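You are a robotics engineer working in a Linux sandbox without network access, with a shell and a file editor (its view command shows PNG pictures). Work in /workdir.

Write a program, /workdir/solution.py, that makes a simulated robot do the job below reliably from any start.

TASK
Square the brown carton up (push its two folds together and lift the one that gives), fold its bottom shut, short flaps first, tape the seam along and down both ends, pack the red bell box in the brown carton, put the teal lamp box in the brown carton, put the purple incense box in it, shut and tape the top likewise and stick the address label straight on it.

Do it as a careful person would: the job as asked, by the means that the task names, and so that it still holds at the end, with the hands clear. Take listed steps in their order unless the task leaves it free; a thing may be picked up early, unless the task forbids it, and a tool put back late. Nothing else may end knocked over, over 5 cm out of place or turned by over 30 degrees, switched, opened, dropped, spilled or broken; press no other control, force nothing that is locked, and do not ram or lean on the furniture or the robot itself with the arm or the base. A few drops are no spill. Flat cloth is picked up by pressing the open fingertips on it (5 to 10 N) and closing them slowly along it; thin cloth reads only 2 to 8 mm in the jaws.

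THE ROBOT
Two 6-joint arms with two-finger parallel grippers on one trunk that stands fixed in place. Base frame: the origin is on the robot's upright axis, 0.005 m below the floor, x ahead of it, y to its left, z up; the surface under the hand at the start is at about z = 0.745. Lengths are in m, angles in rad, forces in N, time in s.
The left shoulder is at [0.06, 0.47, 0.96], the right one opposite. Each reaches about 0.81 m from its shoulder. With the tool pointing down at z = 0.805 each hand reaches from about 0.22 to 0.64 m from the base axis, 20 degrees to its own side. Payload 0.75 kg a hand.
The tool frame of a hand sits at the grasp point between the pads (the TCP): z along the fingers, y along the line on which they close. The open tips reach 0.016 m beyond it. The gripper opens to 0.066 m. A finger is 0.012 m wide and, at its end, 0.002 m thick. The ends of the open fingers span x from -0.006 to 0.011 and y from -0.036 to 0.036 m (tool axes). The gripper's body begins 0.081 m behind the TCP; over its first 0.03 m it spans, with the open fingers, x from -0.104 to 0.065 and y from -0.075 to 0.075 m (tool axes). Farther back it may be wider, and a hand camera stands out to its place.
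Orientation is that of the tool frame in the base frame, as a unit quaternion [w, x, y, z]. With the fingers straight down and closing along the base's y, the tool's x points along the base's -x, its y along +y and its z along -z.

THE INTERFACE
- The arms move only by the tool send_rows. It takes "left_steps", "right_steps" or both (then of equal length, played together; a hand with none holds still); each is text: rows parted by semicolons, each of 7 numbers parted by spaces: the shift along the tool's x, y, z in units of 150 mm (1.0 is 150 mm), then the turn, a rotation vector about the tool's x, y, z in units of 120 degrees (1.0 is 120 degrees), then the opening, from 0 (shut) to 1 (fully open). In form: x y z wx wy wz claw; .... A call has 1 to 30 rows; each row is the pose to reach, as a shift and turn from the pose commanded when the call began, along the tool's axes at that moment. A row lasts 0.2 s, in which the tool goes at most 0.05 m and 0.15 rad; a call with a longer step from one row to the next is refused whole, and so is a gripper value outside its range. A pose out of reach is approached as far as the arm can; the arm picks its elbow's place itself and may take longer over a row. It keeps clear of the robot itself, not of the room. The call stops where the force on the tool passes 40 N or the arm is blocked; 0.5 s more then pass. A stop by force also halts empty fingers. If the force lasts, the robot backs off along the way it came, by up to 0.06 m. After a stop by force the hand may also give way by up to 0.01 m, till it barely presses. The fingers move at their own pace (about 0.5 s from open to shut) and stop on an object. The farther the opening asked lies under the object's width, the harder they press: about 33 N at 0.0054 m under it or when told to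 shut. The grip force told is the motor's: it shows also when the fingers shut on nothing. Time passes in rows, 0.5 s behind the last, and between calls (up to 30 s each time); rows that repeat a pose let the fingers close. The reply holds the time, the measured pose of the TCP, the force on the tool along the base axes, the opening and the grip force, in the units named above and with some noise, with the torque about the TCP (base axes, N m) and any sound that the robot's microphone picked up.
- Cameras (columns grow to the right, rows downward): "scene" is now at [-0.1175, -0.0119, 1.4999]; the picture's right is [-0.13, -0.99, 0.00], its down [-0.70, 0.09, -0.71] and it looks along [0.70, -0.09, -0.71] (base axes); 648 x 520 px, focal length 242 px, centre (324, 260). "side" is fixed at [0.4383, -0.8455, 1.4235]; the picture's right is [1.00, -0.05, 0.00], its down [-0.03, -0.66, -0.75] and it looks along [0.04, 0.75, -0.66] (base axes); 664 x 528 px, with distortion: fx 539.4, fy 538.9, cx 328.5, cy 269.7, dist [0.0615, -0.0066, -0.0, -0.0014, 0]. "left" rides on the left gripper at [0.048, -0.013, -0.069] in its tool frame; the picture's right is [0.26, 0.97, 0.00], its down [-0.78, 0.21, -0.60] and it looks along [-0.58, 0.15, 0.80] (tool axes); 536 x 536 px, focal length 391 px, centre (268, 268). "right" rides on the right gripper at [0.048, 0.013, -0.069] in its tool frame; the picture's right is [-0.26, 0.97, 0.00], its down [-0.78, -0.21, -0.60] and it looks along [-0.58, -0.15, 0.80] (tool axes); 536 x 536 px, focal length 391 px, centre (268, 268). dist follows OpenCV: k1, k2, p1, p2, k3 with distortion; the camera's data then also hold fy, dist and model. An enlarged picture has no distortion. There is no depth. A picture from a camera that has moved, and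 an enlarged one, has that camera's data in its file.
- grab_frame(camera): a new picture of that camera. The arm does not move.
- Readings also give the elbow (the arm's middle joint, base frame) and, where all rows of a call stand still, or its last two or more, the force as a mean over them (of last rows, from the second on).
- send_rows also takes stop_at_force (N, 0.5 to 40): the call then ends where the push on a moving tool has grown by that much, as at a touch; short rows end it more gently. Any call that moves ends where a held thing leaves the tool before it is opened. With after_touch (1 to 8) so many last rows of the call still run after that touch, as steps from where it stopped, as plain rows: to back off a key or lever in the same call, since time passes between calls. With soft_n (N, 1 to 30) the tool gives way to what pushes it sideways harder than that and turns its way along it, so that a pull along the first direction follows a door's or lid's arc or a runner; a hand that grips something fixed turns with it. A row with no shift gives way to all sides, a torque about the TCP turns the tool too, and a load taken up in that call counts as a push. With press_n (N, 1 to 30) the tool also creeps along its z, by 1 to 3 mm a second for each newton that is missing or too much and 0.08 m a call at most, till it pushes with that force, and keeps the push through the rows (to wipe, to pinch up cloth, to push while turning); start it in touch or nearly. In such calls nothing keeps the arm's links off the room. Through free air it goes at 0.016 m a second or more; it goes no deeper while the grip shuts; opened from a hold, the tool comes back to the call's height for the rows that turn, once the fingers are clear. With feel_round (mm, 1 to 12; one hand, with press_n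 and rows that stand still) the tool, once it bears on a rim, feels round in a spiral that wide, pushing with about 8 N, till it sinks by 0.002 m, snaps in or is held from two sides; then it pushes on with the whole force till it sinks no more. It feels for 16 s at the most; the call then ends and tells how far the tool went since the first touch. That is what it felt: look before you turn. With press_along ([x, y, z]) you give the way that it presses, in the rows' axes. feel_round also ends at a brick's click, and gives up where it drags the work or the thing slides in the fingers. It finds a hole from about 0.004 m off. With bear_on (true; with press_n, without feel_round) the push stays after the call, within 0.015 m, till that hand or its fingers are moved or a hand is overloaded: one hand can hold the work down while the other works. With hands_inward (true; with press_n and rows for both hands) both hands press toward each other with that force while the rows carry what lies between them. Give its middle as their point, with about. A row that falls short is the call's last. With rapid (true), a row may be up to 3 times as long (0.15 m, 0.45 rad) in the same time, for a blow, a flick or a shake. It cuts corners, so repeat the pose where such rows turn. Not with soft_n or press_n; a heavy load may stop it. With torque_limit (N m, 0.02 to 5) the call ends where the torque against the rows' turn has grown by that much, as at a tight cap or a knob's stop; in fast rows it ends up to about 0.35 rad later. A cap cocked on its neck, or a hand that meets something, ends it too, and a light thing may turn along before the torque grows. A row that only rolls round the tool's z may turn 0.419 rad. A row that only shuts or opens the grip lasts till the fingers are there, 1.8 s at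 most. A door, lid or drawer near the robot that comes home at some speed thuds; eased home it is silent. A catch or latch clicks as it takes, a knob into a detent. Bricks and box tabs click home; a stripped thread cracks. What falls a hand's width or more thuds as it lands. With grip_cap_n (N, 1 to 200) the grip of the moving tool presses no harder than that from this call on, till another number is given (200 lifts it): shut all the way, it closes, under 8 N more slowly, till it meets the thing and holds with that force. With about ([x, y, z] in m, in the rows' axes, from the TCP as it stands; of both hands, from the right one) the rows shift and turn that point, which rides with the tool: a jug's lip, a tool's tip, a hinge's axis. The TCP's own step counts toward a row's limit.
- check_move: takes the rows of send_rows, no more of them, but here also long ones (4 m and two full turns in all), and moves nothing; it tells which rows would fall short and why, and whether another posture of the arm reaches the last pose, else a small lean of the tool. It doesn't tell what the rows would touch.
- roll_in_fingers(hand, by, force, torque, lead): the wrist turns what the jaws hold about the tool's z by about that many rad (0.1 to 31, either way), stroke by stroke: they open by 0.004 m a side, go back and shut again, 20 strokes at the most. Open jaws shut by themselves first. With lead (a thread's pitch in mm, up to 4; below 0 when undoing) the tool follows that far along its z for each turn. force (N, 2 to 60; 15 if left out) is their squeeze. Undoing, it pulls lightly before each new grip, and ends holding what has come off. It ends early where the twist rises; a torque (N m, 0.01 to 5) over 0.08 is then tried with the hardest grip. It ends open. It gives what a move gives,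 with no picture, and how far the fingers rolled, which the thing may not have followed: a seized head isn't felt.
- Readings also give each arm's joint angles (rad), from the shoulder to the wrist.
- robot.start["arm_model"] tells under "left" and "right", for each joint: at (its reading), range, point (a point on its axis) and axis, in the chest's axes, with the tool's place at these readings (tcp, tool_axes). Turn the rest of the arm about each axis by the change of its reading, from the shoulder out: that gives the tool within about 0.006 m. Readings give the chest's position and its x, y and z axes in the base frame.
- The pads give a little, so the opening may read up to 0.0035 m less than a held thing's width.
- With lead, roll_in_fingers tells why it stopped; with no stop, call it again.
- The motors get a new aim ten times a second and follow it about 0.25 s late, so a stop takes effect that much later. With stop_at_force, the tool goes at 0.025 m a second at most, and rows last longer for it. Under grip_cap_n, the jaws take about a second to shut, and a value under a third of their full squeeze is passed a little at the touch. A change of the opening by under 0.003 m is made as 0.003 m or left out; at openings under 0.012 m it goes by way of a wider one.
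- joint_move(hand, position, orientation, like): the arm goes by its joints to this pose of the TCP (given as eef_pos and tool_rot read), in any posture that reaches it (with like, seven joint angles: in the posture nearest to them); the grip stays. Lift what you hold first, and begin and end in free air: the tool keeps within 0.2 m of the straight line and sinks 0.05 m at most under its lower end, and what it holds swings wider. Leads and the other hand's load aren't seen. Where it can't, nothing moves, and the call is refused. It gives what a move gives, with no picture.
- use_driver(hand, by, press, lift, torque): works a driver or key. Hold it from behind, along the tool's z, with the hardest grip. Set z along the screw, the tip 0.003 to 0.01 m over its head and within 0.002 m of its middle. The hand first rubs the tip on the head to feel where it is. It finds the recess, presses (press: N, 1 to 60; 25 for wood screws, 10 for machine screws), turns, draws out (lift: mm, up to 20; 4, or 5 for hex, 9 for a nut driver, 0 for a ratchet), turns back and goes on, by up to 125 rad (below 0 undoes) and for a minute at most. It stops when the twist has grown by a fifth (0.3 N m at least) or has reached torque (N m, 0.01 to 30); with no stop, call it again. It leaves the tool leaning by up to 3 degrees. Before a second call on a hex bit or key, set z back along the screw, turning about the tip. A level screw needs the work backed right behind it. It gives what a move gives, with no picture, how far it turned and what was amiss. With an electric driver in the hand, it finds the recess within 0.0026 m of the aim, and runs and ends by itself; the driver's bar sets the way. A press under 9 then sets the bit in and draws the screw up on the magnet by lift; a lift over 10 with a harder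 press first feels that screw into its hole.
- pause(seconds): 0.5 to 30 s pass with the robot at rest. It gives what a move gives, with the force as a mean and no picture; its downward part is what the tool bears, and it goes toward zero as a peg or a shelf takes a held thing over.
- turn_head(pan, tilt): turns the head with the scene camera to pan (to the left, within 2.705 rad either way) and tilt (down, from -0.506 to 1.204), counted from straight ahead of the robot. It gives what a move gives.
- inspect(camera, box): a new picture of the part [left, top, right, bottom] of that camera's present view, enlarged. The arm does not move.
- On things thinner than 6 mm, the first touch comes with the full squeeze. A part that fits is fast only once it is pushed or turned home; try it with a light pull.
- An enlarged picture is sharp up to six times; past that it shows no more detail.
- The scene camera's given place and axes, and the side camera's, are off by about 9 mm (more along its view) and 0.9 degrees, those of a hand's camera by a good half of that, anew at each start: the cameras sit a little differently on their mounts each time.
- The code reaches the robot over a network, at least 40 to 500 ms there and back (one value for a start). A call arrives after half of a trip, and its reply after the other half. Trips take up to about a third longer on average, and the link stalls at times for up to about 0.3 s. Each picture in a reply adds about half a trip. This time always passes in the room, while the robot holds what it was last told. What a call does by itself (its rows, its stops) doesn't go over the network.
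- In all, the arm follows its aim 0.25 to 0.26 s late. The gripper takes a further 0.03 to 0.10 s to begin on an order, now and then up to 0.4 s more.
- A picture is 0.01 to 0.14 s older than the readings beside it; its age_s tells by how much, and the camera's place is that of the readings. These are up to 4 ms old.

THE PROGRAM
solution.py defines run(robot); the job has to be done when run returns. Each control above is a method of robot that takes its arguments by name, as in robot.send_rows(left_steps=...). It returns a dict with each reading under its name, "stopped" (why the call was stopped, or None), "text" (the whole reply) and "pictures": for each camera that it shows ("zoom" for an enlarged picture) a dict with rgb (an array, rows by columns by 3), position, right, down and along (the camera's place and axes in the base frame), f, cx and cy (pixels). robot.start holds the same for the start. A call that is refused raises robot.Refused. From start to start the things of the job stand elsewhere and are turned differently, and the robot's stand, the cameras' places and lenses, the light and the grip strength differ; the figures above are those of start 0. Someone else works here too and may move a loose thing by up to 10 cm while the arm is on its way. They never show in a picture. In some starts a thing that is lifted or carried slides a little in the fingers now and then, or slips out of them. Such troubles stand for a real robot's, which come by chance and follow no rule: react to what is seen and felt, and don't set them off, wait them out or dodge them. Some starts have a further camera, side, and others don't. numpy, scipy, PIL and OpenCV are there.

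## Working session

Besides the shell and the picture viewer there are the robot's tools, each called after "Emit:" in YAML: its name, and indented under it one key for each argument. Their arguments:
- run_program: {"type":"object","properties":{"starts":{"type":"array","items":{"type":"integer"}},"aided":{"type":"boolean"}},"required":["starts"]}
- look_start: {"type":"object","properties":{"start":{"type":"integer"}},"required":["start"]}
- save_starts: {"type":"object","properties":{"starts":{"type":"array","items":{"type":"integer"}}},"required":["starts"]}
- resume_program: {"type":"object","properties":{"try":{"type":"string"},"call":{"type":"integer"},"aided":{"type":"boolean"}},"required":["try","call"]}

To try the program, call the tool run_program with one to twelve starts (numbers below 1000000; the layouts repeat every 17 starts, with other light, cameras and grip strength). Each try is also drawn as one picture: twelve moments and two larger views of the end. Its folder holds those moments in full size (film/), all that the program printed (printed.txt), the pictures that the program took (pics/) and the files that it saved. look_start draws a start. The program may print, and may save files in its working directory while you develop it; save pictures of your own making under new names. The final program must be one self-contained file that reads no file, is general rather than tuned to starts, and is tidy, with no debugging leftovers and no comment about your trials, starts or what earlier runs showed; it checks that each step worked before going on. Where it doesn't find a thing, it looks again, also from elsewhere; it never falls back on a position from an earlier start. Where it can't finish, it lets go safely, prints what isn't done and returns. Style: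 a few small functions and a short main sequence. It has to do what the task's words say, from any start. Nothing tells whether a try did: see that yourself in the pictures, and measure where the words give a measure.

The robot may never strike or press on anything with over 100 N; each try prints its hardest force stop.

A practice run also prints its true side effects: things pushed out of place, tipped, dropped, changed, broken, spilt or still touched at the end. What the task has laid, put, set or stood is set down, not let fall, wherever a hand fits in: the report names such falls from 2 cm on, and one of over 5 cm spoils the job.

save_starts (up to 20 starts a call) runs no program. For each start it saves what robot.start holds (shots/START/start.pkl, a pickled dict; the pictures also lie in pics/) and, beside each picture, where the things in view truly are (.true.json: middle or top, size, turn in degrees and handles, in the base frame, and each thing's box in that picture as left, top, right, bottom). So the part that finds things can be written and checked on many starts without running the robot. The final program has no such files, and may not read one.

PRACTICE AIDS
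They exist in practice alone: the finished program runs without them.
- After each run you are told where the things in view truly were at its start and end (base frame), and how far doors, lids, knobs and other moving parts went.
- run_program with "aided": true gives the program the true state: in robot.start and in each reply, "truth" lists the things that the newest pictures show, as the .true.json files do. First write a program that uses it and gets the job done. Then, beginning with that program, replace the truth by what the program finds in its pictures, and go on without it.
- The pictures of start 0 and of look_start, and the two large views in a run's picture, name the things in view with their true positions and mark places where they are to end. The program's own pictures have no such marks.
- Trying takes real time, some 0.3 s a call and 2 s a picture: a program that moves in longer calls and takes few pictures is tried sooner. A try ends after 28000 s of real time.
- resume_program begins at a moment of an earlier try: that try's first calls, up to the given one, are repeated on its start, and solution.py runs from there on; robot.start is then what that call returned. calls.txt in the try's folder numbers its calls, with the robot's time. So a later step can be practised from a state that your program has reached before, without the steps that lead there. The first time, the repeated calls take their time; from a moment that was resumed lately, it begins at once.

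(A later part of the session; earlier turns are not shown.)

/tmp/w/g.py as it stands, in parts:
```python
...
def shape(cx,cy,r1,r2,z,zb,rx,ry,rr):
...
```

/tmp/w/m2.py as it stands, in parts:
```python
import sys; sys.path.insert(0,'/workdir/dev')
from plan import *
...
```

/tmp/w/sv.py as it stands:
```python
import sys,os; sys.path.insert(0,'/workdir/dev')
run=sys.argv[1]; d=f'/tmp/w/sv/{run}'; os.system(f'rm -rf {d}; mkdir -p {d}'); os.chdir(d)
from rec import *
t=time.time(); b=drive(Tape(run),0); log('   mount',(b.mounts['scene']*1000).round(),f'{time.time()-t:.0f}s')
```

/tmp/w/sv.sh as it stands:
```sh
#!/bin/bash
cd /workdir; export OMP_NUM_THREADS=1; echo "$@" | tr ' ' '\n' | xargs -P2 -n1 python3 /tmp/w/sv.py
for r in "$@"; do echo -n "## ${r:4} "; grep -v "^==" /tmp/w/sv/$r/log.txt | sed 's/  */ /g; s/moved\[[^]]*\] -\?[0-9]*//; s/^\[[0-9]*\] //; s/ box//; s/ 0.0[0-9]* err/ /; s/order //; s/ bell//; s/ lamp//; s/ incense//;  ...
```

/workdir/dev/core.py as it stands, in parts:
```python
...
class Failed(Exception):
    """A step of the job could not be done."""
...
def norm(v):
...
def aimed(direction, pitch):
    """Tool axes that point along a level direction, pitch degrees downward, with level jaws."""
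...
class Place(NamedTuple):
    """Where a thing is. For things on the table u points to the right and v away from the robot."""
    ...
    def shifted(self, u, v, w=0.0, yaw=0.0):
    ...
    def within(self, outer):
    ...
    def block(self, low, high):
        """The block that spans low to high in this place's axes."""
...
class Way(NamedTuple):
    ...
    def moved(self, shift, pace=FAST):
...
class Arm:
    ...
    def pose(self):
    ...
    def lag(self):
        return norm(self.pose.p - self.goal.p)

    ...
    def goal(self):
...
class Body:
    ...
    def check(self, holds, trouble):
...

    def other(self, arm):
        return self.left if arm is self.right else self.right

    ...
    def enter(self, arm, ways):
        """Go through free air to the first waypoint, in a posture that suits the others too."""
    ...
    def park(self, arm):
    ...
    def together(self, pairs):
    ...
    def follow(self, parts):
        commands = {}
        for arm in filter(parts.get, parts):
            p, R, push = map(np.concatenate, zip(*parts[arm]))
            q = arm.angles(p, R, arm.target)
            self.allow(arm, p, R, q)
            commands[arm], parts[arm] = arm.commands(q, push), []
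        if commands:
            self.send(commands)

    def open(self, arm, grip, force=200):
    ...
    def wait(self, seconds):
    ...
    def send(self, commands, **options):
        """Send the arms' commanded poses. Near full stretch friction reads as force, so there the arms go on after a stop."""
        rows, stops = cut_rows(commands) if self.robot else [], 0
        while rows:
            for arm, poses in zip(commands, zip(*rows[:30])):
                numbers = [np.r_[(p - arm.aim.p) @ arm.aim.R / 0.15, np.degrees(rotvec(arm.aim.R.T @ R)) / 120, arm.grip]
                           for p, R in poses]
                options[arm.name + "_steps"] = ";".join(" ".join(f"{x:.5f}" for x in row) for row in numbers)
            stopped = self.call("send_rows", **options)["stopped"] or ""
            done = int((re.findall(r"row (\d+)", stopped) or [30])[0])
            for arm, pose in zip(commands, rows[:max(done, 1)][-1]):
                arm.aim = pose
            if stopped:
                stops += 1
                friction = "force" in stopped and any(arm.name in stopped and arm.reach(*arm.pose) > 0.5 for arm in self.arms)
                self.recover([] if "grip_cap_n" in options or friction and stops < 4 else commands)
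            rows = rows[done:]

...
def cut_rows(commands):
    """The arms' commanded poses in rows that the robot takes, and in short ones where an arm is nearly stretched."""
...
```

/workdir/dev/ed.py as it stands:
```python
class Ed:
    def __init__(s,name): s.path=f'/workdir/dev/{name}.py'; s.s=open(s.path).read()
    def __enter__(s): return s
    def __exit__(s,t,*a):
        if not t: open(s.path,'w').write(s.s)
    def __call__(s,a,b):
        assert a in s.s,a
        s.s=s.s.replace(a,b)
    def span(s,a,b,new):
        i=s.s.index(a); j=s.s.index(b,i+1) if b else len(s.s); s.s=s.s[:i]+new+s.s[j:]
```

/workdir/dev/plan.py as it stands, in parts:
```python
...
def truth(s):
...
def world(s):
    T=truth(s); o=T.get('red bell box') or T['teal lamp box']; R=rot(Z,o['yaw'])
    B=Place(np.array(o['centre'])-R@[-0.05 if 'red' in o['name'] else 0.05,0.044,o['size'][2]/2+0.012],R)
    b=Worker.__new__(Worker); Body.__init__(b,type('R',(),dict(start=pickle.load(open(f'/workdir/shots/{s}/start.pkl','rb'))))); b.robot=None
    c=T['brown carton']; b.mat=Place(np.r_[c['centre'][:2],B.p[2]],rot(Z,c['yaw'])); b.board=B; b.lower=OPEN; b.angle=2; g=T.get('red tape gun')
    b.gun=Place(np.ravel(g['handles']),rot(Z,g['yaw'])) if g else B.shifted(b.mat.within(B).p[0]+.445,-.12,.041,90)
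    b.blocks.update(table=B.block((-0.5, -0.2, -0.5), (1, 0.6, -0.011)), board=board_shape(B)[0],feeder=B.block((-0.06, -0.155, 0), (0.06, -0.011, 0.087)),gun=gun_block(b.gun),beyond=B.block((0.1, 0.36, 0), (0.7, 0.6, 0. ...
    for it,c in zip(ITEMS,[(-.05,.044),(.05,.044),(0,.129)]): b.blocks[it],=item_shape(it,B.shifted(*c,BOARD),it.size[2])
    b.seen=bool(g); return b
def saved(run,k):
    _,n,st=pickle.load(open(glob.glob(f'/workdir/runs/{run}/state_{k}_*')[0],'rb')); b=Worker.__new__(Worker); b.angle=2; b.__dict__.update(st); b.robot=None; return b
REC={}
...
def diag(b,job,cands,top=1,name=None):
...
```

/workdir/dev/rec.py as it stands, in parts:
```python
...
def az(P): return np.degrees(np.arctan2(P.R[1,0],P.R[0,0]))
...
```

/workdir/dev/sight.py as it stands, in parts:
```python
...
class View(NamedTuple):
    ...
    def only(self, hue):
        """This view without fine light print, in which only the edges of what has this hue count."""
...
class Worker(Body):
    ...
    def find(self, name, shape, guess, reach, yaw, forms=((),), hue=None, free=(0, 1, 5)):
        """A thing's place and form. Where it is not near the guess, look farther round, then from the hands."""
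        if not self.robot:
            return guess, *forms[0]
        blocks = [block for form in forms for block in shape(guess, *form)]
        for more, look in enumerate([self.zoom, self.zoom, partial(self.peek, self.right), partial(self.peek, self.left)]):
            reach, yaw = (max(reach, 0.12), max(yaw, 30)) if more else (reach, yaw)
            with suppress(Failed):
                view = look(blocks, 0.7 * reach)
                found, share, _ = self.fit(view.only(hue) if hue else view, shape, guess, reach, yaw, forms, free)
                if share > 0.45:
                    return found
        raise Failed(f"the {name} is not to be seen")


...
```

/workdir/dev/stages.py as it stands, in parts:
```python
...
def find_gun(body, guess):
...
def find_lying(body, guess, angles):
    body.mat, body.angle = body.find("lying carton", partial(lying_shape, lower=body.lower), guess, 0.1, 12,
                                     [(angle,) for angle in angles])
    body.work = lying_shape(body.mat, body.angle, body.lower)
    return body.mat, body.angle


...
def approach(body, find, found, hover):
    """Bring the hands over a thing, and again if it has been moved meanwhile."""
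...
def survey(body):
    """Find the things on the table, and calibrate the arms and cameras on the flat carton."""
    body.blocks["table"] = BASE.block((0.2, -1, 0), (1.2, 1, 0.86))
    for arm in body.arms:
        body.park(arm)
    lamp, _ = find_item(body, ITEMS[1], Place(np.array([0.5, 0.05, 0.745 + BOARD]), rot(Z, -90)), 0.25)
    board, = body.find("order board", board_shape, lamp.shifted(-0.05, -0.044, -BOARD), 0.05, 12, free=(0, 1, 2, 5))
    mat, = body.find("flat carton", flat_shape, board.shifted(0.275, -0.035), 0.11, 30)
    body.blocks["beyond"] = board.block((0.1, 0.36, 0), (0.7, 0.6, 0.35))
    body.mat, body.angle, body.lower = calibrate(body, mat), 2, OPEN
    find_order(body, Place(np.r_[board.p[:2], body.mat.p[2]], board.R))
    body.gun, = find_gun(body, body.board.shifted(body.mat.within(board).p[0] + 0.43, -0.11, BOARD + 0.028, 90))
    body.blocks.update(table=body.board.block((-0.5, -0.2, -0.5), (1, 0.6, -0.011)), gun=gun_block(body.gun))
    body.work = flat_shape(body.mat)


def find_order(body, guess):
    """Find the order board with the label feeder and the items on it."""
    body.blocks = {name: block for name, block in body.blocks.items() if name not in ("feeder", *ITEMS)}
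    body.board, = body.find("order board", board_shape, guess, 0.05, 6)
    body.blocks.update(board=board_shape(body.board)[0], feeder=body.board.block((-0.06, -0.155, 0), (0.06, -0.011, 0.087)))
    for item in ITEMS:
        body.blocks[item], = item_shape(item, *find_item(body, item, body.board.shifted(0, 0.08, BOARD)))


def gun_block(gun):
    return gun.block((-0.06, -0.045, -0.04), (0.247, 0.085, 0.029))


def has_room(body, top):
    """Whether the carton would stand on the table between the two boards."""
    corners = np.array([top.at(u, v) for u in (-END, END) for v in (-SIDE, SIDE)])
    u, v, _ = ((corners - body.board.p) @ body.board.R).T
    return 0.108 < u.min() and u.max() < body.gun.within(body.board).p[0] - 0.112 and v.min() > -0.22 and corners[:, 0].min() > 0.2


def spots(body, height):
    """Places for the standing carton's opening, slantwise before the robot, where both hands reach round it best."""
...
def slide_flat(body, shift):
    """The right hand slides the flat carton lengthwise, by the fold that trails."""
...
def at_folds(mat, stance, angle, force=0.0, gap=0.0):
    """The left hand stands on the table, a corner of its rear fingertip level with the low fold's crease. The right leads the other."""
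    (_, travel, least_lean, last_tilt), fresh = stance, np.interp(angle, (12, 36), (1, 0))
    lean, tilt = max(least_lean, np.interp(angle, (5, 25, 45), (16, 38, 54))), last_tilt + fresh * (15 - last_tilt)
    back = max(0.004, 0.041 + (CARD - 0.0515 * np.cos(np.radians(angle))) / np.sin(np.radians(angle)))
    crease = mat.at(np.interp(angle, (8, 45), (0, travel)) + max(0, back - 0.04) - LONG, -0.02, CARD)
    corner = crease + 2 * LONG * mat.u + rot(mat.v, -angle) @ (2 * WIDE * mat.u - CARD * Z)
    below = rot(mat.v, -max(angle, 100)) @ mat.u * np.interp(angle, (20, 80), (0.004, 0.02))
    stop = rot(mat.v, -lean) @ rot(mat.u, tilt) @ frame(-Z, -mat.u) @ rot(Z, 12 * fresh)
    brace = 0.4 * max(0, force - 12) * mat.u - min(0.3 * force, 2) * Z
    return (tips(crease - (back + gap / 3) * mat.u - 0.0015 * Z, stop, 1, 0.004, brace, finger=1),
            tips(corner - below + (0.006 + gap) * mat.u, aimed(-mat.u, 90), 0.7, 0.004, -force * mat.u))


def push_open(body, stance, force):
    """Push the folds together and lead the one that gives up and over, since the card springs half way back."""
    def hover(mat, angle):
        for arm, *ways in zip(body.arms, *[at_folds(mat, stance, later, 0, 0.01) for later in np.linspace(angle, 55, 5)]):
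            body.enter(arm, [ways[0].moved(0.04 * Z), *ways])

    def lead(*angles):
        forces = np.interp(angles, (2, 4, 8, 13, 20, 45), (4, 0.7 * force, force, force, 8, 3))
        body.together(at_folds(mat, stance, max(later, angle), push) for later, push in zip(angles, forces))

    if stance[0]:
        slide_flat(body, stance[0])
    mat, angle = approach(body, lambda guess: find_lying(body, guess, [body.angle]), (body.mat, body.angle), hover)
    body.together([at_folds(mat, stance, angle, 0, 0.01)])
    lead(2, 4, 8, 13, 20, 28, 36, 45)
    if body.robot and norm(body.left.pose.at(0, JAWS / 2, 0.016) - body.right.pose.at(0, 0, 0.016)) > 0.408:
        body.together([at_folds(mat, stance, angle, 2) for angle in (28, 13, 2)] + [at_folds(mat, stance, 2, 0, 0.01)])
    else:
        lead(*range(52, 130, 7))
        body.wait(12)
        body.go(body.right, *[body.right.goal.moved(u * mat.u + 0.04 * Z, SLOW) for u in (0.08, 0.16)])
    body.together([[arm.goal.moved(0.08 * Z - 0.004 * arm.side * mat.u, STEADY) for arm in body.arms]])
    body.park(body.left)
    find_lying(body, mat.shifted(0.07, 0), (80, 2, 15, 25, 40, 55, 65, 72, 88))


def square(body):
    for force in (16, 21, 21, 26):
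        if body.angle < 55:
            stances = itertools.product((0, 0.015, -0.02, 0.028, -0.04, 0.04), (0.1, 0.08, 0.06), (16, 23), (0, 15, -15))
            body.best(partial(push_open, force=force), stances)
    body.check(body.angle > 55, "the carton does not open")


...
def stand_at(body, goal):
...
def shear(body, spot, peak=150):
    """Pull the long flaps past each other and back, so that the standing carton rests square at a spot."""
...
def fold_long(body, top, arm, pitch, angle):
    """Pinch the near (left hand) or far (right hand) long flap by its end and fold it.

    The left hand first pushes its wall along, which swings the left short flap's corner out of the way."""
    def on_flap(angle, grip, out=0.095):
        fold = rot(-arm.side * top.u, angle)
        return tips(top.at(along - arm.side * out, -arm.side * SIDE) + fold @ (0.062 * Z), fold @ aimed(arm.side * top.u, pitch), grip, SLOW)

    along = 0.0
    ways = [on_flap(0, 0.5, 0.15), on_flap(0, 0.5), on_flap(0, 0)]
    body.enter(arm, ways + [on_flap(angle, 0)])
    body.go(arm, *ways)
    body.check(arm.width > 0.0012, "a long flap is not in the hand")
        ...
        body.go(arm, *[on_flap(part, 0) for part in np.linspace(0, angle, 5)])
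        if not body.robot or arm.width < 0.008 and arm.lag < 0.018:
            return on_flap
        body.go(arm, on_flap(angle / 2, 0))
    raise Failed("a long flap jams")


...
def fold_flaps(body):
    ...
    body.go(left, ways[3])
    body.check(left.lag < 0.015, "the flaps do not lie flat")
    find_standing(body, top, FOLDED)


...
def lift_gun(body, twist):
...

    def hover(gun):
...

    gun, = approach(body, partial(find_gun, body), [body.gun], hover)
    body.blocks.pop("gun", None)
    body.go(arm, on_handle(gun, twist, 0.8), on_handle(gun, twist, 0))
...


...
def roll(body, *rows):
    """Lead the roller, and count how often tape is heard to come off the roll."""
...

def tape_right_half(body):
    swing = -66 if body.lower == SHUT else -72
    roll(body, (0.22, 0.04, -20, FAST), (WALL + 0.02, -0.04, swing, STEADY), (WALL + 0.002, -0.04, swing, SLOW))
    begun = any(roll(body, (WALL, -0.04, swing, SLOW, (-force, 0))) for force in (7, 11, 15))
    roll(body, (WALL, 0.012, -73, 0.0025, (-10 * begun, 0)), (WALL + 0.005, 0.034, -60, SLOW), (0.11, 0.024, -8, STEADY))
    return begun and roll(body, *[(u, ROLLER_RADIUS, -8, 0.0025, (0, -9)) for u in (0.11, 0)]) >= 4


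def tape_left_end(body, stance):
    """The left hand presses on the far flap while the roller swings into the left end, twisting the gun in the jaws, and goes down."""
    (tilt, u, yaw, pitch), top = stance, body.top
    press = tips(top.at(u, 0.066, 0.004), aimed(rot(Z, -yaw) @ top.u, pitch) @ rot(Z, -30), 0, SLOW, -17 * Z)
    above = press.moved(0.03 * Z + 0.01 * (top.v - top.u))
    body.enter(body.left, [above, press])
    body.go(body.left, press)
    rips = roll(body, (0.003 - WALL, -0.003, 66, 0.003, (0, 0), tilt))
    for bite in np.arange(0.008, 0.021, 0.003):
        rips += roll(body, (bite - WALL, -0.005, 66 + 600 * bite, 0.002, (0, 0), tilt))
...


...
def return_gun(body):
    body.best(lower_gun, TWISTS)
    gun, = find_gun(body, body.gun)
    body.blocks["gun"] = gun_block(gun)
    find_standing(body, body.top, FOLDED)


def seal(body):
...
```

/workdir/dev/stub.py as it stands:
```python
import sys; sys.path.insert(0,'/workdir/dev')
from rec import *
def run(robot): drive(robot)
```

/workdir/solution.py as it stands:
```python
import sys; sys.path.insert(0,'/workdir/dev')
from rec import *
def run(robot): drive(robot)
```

```bash
cd /workdir; python3 - <<'E'
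import sys; sys.path.insert(0,'/workdir/dev')
from ed import Ed
with Ed('sight') as e:
    e.span('''        blocks = [block for form in forms for block in shape(guess, *form)]''','''        raise Failed(f"the {name} is not to be seen")''','''        blocks, fits = [block for form in forms for block in shape(guess, *form)], {0: None}
        for more, look in enumerate([self.zoom, self.zoom, partial(self.peek, self.right), partial(self.peek, self.left)]):
            reach, yaw = (max(reach, 0.12), max(yaw, 30)) if more else (reach, yaw)
            with suppress(Failed):
                view = look(blocks, 0.7 * reach)
                found, share, _ = self.fit(view.only(hue) if hue else view, shape, guess, reach, yaw, forms, free)
                fits[share] = found
            if max(fits) > (0.45 if more else 0.62):
                return fits[max(fits)]
''')
with Ed('stages') as e:
    e('''    body.mat, body.angle = body.find("lying carton", partial(lying_shape, lower=body.lower), guess, 0.1, 12,
                                     [(angle,) for angle in angles])
''','''    body.mat, angle = body.find("lying carton", partial(lying_shape, lower=body.lower), guess, 0.1, 12, [(angle,) for angle in angles])
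    body.angle = max(angle, 2)
''')
    e("back = max(0.004, 0.041","back = max(0.001, 0.041")
    e("(back + gap / 3) * mat.u","(back + 0.45 * gap) * mat.u")
    e("(0.006 + gap) * mat.u, aimed(-mat.u, 90)","(0.0045 + gap) * mat.u, aimed(-mat.u, 90)")
    e.span("    def hover(mat, angle):\n        for arm, *ways in zip(body.arms, *[at_folds","    body.together([[arm.goal.moved(0.08 * Z",'''    def hover(mat, angle):
        for arm, *ways in list(zip(body.arms, *[at_folds(mat, stance, later, 0, 0.01) for later in np.linspace(angle, 55, 5)]))[::-1]:
            body.enter(arm, [ways[0].moved(0.04 * Z), *ways])

    def lead(*angles):
        """Whether the folds stay at the fingers and come together with them."""
        forces = np.interp(angles, (0, 2, 4, 13, 20, 45), (5, 0.8 * force, force, force, 8, 3))
        body.together(at_folds(mat, stance, max(later, angle), push) for later, push in zip(angles, forces))
        passed.extend(angles)
        return abs((body.right.lag - body.left.lag) @ mat.u) < 0.01

    if stance[0]:
        slide_flat(body, stance[0])
    mat, angle = approach(body, lambda guess: find_lying(body, guess, [body.angle]), (body.mat, body.angle), hover)
    body.together([at_folds(mat, stance, angle, 0, 0.01)])
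    mat, passed = mat.shifted(body.left.lag @ mat.u - 0.0045, 0), []
    if lead(0, 2, 4, 8) and lead(13, 20) and lead(28, 36):
        lead(*range(45, 130, 7))
        body.wait(12)
        body.go(body.right, *[body.right.goal.moved(u * mat.u + 0.04 * Z, SLOW) for u in (0.08, 0.16)])
    else:
        body.together([at_folds(mat, stance, max(angle, 2), 2) for angle in passed[::-1]] + [at_folds(mat, stance, 2, 0, 0.01)])
''')
    e("for force in (16, 21, 21, 26):","for force in (17, 21, 17, 21, 26):")
    e("arm.width < 0.008 and arm.lag < 0.018","arm.width < 0.008 and norm(arm.lag) < 0.018")
    e("body.check(left.lag < 0.015","body.check(norm(left.lag) < 0.015")
with Ed('core') as e:
    e("        return norm(self.pose.p - self.goal.p)","        return self.pose.p - self.goal.p")
    e('''        if commands:
            self.send(commands)
''','''        if commands:
            self.send(commands)
''')
    e('''        rows, stops = cut_rows(commands) if self.robot else [], 0
''','''        rows, stops = cut_rows(commands) if self.robot else [], 0
        for arm in [] if self.robot else commands:
            arm.q = arm.target - arm.offsets
''')
E
cat /tmp/w/m2.py; cat /tmp/w/m1.py
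```

```text
import sys; sys.path.insert(0,'/workdir/dev')
from plan import *
for s in ['085_start6','087_start22','087_start24','087_start28']:
    b=saved(s,1); print(s,(b.gun.within(b.mat).p*1000).round(),round(az(b.gun.within(b.mat))))
    for sh in (0,.015,.028): diag(b,partial(push_open,force=16),list(itertools.product([sh], (0.1, 0.08), (16,), (0, 15, -15))),name='sq')
import sys; sys.path.insert(0,'/workdir/dev')
from plan import *
for s in eval(sys.argv[1]):
    b=world(s); print(s,end='')
    b.mat=b.mat.shifted(.13,0); b.angle=78; b.park(b.left)
    def bottom(d,spot): stand_at(d, spot.shifted(0.02, 0.005)); shear(d, spot); seal(d)
    def packing(d,c): d.top=c.shifted(ASIDE,0); d.spot=c; d.lower=SHUT; d.park(d.right); pack(d); seal(d)
    diag(b,bottom,list(spots(b,2*HALF+FLAP))); diag(b,packing,[c for c in spots(b,2*HALF+CARD/2) if has_room(b,c.shifted(ASIDE,0))])
```

```bash
cd /workdir; OMP_NUM_THREADS=1 python3 /tmp/w/m2.py
```

```text
085_start6 [435.   0.  40.] 92
   sq 0/6 0s (0, 0.1, 16, 15) lead:120l feeder -17; push_open:127l feeder -12; push_open:135l feeder 1
   sq 0/6 0s (0.015, 0.1, 16, 15) lead:120l feeder -4; push_open:127l feeder 1; push_open:127r gun 3
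   sq 0/6 0s (0.028, 0.08, 16, 15) push_open:127r gun -10; lead:120r gun -7; slide_flat:93r q1 3
087_start22 [490. -57.  40.] 98
   sq 0/6 0s (0, 0.1, 16, 0) lead:120l feeder -7; push_open:127l feeder -2
   sq 3/6 0s (0.015, 0.1, 16, 0) lead:120l feeder 8
   sq 4/6 0s (0.028, 0.1, 16, 0) slide_flat:93r q1 9
087_start24 [460. -75.  40.] 89
   sq 0/6 0s (0, 0.1, 16, 0) lead:120l feeder -15; push_open:127l feeder -9; push_open:135l feeder 4
   sq 2/6 0s (0.015, 0.1, 16, 0) lead:120l feeder 0; push_open:127l feeder 5
   sq 1/1 0s (0.028, 0.1, 16, 0) lead:120l feeder 13; slide_flat:93r q1 13
087_start28 [424. -12.  40.] 101
   sq 0/6 0s (0, 0.1, 16, 15) lead:120l feeder -16; push_open:127l feeder -11; push_open:127r gun 0
   sq 0/6 0s (0.015, 0.1, 16, 15) push_open:127r gun -15; lead:120r gun -11; lead:120l feeder -2
   sq 0/6 0s (0.028, 0.1, 16, 15) lead:120r gun -19; push_open:127r gun -19; lead:120l q1 5
```

```bash
cd /workdir; cat > /tmp/w/gb.py <<'E'
import sys; sys.path.insert(0,'/workdir/dev')
from plan import *
print([k for k in truth(0) if 'carton' not in k])
for s in range(17):
    T=truth(s); b=world(s); bs=[t for k,t in T.items() if 'board' in k]
    out=f"{s} seen{int(b.seen)} mat{(b.mat.within(b.board).p[:2]*1000).round()} {az(b.mat.within(b.board)):.0f} gun{(b.gun.within(b.mat).p[:2]*1000).round()} {az(b.gun.within(b.mat)):.0f}"
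    for t in bs:
        P=Place(np.array(t['centre']),rot(Z,t['yaw']))
        if P.within(b.mat).p[0]>0:
            c=[(P.at(i*t['size'][0]/2,j*t['size'][1]/2)-b.mat.p)@b.mat.R for i in(1,-1) for j in(1,-1)]; c=sorted(c,key=lambda p:p[0])[:2]
            out+=f" board{t['size']} {(P.within(b.gun).p[:2]*1000).round()} {az(P.within(b.gun)):.0f} edge {(np.array(c)[:,:2]*1000).round().tolist()}"
    print(out)
E
python3 /tmp/w/gb.py
```

```text
['red bell box', 'teal lamp box', 'purple incense box', 'address label', 'label feeder', 'order board']
0 seen0 mat[265. -20.] -0 gun[ 445. -100.] 90
1 seen0 mat[286. -38.] -1 gun[446. -74.] 91
2 seen0 mat[276. -21.] -4 gun[451. -68.] 94
3 seen0 mat[267. -21.] 11 gun[ 418. -182.] 79
4 seen0 mat[287. -36.] 7 gun[ 431. -138.] 83
5 seen0 mat[247. -13.] 7 gun[ 429. -161.] 83
6 seen0 mat[242. -41.] 3 gun[ 440. -102.] 87
7 seen0 mat[246. -67.] 1 gun[444. -61.] 89
8 seen1 mat[264. -23.] -0 gun[ 442. -112.] 90
9 seen0 mat[270. -74.] 5 gun[439. -84.] 85
10 seen0 mat[278. -54.] 19 gun[ 399. -207.] 71
11 seen1 mat[251. -20.] -10 gun[441.   2.] 100 board[0.17, 0.32, 0.012] [114.  15.] -89 edge [[293.0, 252.0], [354.0, -62.0]]
12 seen0 mat[307. -30.] 8 gun[ 428. -151.] 82
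13 seen0 mat[266.  -3.] -2 gun[ 449. -102.] 92
14 seen0 mat[265. -23.] -0 gun[445. -97.] 90
15 seen0 mat[265. -20.] 0 gun[ 445. -100.] 90
16 seen1 mat[271. -58.] 1 gun[481. -36.] 94
```

```bash
cd /workdir; python3 - <<'E'
import sys; sys.path.insert(0,'/workdir/dev')
from ed import Ed
with Ed('core') as e:
    e('''    def other(self, arm):''','''    def forget(self, *names):
        self.blocks = {name: block for name, block in self.blocks.items() if name not in names}

    def other(self, arm):''')
with Ed('stages') as e:
    e("gun=gun_block(body.gun))","**gun_blocks(body.gun))")
    e('''    body.blocks = {name: block for name, block in body.blocks.items() if name not in ("feeder", *ITEMS)}''','''    body.forget("feeder", *ITEMS)''')
    e.span("def gun_block(gun):","def has_room",'''def gun_blocks(gun):
    return {"gun": gun.block((-0.06, -0.045, -0.04), (0.247, 0.025, 0.029)), "roll": gun.block((0.078, 0, -0.04), (0.184, 0.08, 0.029))}


''')
    e('body.blocks.pop("gun", None)','body.forget("gun", "roll")')
    e('''    gun, = find_gun(body, body.gun)
    body.blocks["gun"] = gun_block(gun)
''','''    body.blocks.update(gun_blocks(*find_gun(body, body.gun)))
''')
    e('''            stances = itertools.product((0, 0.015, -0.02, 0.028, -0.04, 0.04), (0.1, 0.08, 0.06), (16, 23), (0, 15, -15))
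''','''            free = min(body.mat.shifted(LONG + 2 * WIDE, v).within(body.gun).p[1] for v in (-HALF - FLAP, HALF + FLAP)) - 0.103
            shifts = [shift for shift in (0, 0.01, 0.02, 0.03, 0.04, 0.06, -0.02, -0.04, -0.06, -0.08) if shift <= max(free, 0)]
            stances = itertools.product(shifts, (0.1, 0.08, 0.06), (16, 23), (0, 15, -15))
''')
with Ed('plan') as e:
    e("gun=gun_block(b.gun),beyond=B.block((0.1, 0.36, 0), (0.7, 0.6, 0.35)))","beyond=B.block((0.1, 0.36, 0), (0.7, 0.6, 0.35)),**gun_blocks(b.gun))")
    e("b.__dict__.update(st); b.robot=None; return b","b.__dict__.update(st); b.robot=None; b.blocks.update(gun_blocks(b.gun) if 'gun' in b.blocks else {}); return b")
E
sed -i 's/for sh in (0,.015,.028)/for sh in (.01,.02,.03)/; s/\[.085_start6.*\]:/["085_start6","087_start28"]:/' /tmp/w/m2.py; sed -i "s|b=saved(s,1);|b=saved('../../tmp/w/sv/'+s,1);|" /tmp/w/m2.py;  OMP_NUM_THREADS=1 python3 /tmp/w/m2.py
```

```text
085_start6 [435.   1.  40.] 92
   sq 0/6 0s (0.01, 0.1, 16, 15) lead:120l feeder -9; push_open:127l feeder -4; slide_flat:93r q1 3
   sq 2/6 0s (0.02, 0.1, 16, 15) lead:120l feeder 1; slide_flat:93r q1 3
   sq 4/6 0s (0.03, 0.08, 16, 15) slide_flat:93r q1 3
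087_start28 [440.   3.  40.] 100
   sq 0/6 0s (0.01, 0.08, 16, 15) lead:120l feeder -7; push_open:135l feeder -5; push_open:127l feeder -2
   sq 1/6 0s (0.02, 0.1, 16, 15) lead:120l feeder 2
   sq 2/6 0s (0.03, 0.1, 16, 15) lead:120l q1 7
```

```bash
cd /workdir; python3 - <<'E'
import sys; sys.path.insert(0,'/workdir/dev')
from ed import Ed
with Ed('stages') as e:
    e("HALF + FLAP)) - 0.103","HALF + FLAP)) - 0.095")
    e.span("def tape_right_half","def tape_left_end",'''def tape_right_half(body):
    """Press the roller on the right end till the tape takes, which may shift the carton, and roll up and on to the middle."""
    swing = -66 if body.lower == SHUT else -72
    roll(body, (0.22, 0.04, -20, FAST), (WALL + 0.02, -0.04, swing, STEADY), (WALL + 0.002, -0.04, swing, SLOW))
    for force in (7, 10, 14):
        roll(body, (WALL, -0.04, swing, SLOW, (-force, 0)))
        if body.heard:
            break
    begun = body.heard[:] + [roll(body, (WALL, -0.002, -73, 0.0025, (-force - 1, 0)))]
    body.top = body.top.shifted(min(0, (body.right.pose @ body.right.gun).shifted(*ROLLER).within(body.top).p[0] - WALL), 0)
    roll(body, (WALL, 0.012, -73, 0.0025, (-4, 0)), (WALL + 0.005, 0.034, -60, SLOW), (0.11, 0.024, -8, STEADY))
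    return all(begun) and roll(body, *[(u, ROLLER_RADIUS, -8, 0.0025, (0, -9)) for u in (0.11, 0)]) >= 4


''')
    e("np.arange(0.008, 0.021, 0.003)","np.arange(0.008, 0.027, 0.003)")
    e("begun = body.heard[:] + [roll(body, (WALL, -0.002, -73, 0.0025, (-force - 1, 0)))]","rips = len(body.heard) + roll(body, (WALL, -0.002, -73, 0.0025, (-force - 1, 0)))")
    e("return all(begun) and roll","return rips >= 2 and roll")
E
cat > /tmp/w/dry.py <<'E'
import sys; sys.path.insert(0,'/workdir/dev')
from plan import *
b=world(0); b.mat=b.mat.shifted(.13,0); b.angle=78; b.park(b.left)
def bottom(d,spot): stand_at(d, spot.shifted(0.02, 0.005)); shear(d, spot); seal(d)
diag(b,bottom,list(spots(b,2*HALF+FLAP)))
E
OMP_NUM_THREADS=1 python3 /tmp/w/dry.py; cp dev/stub.py solution.py
```

```text
   bottom 1/1 0s [ 0.27  -0.065] az-68  fold_long:286r q4 13; fold_long:287r q4 13
```

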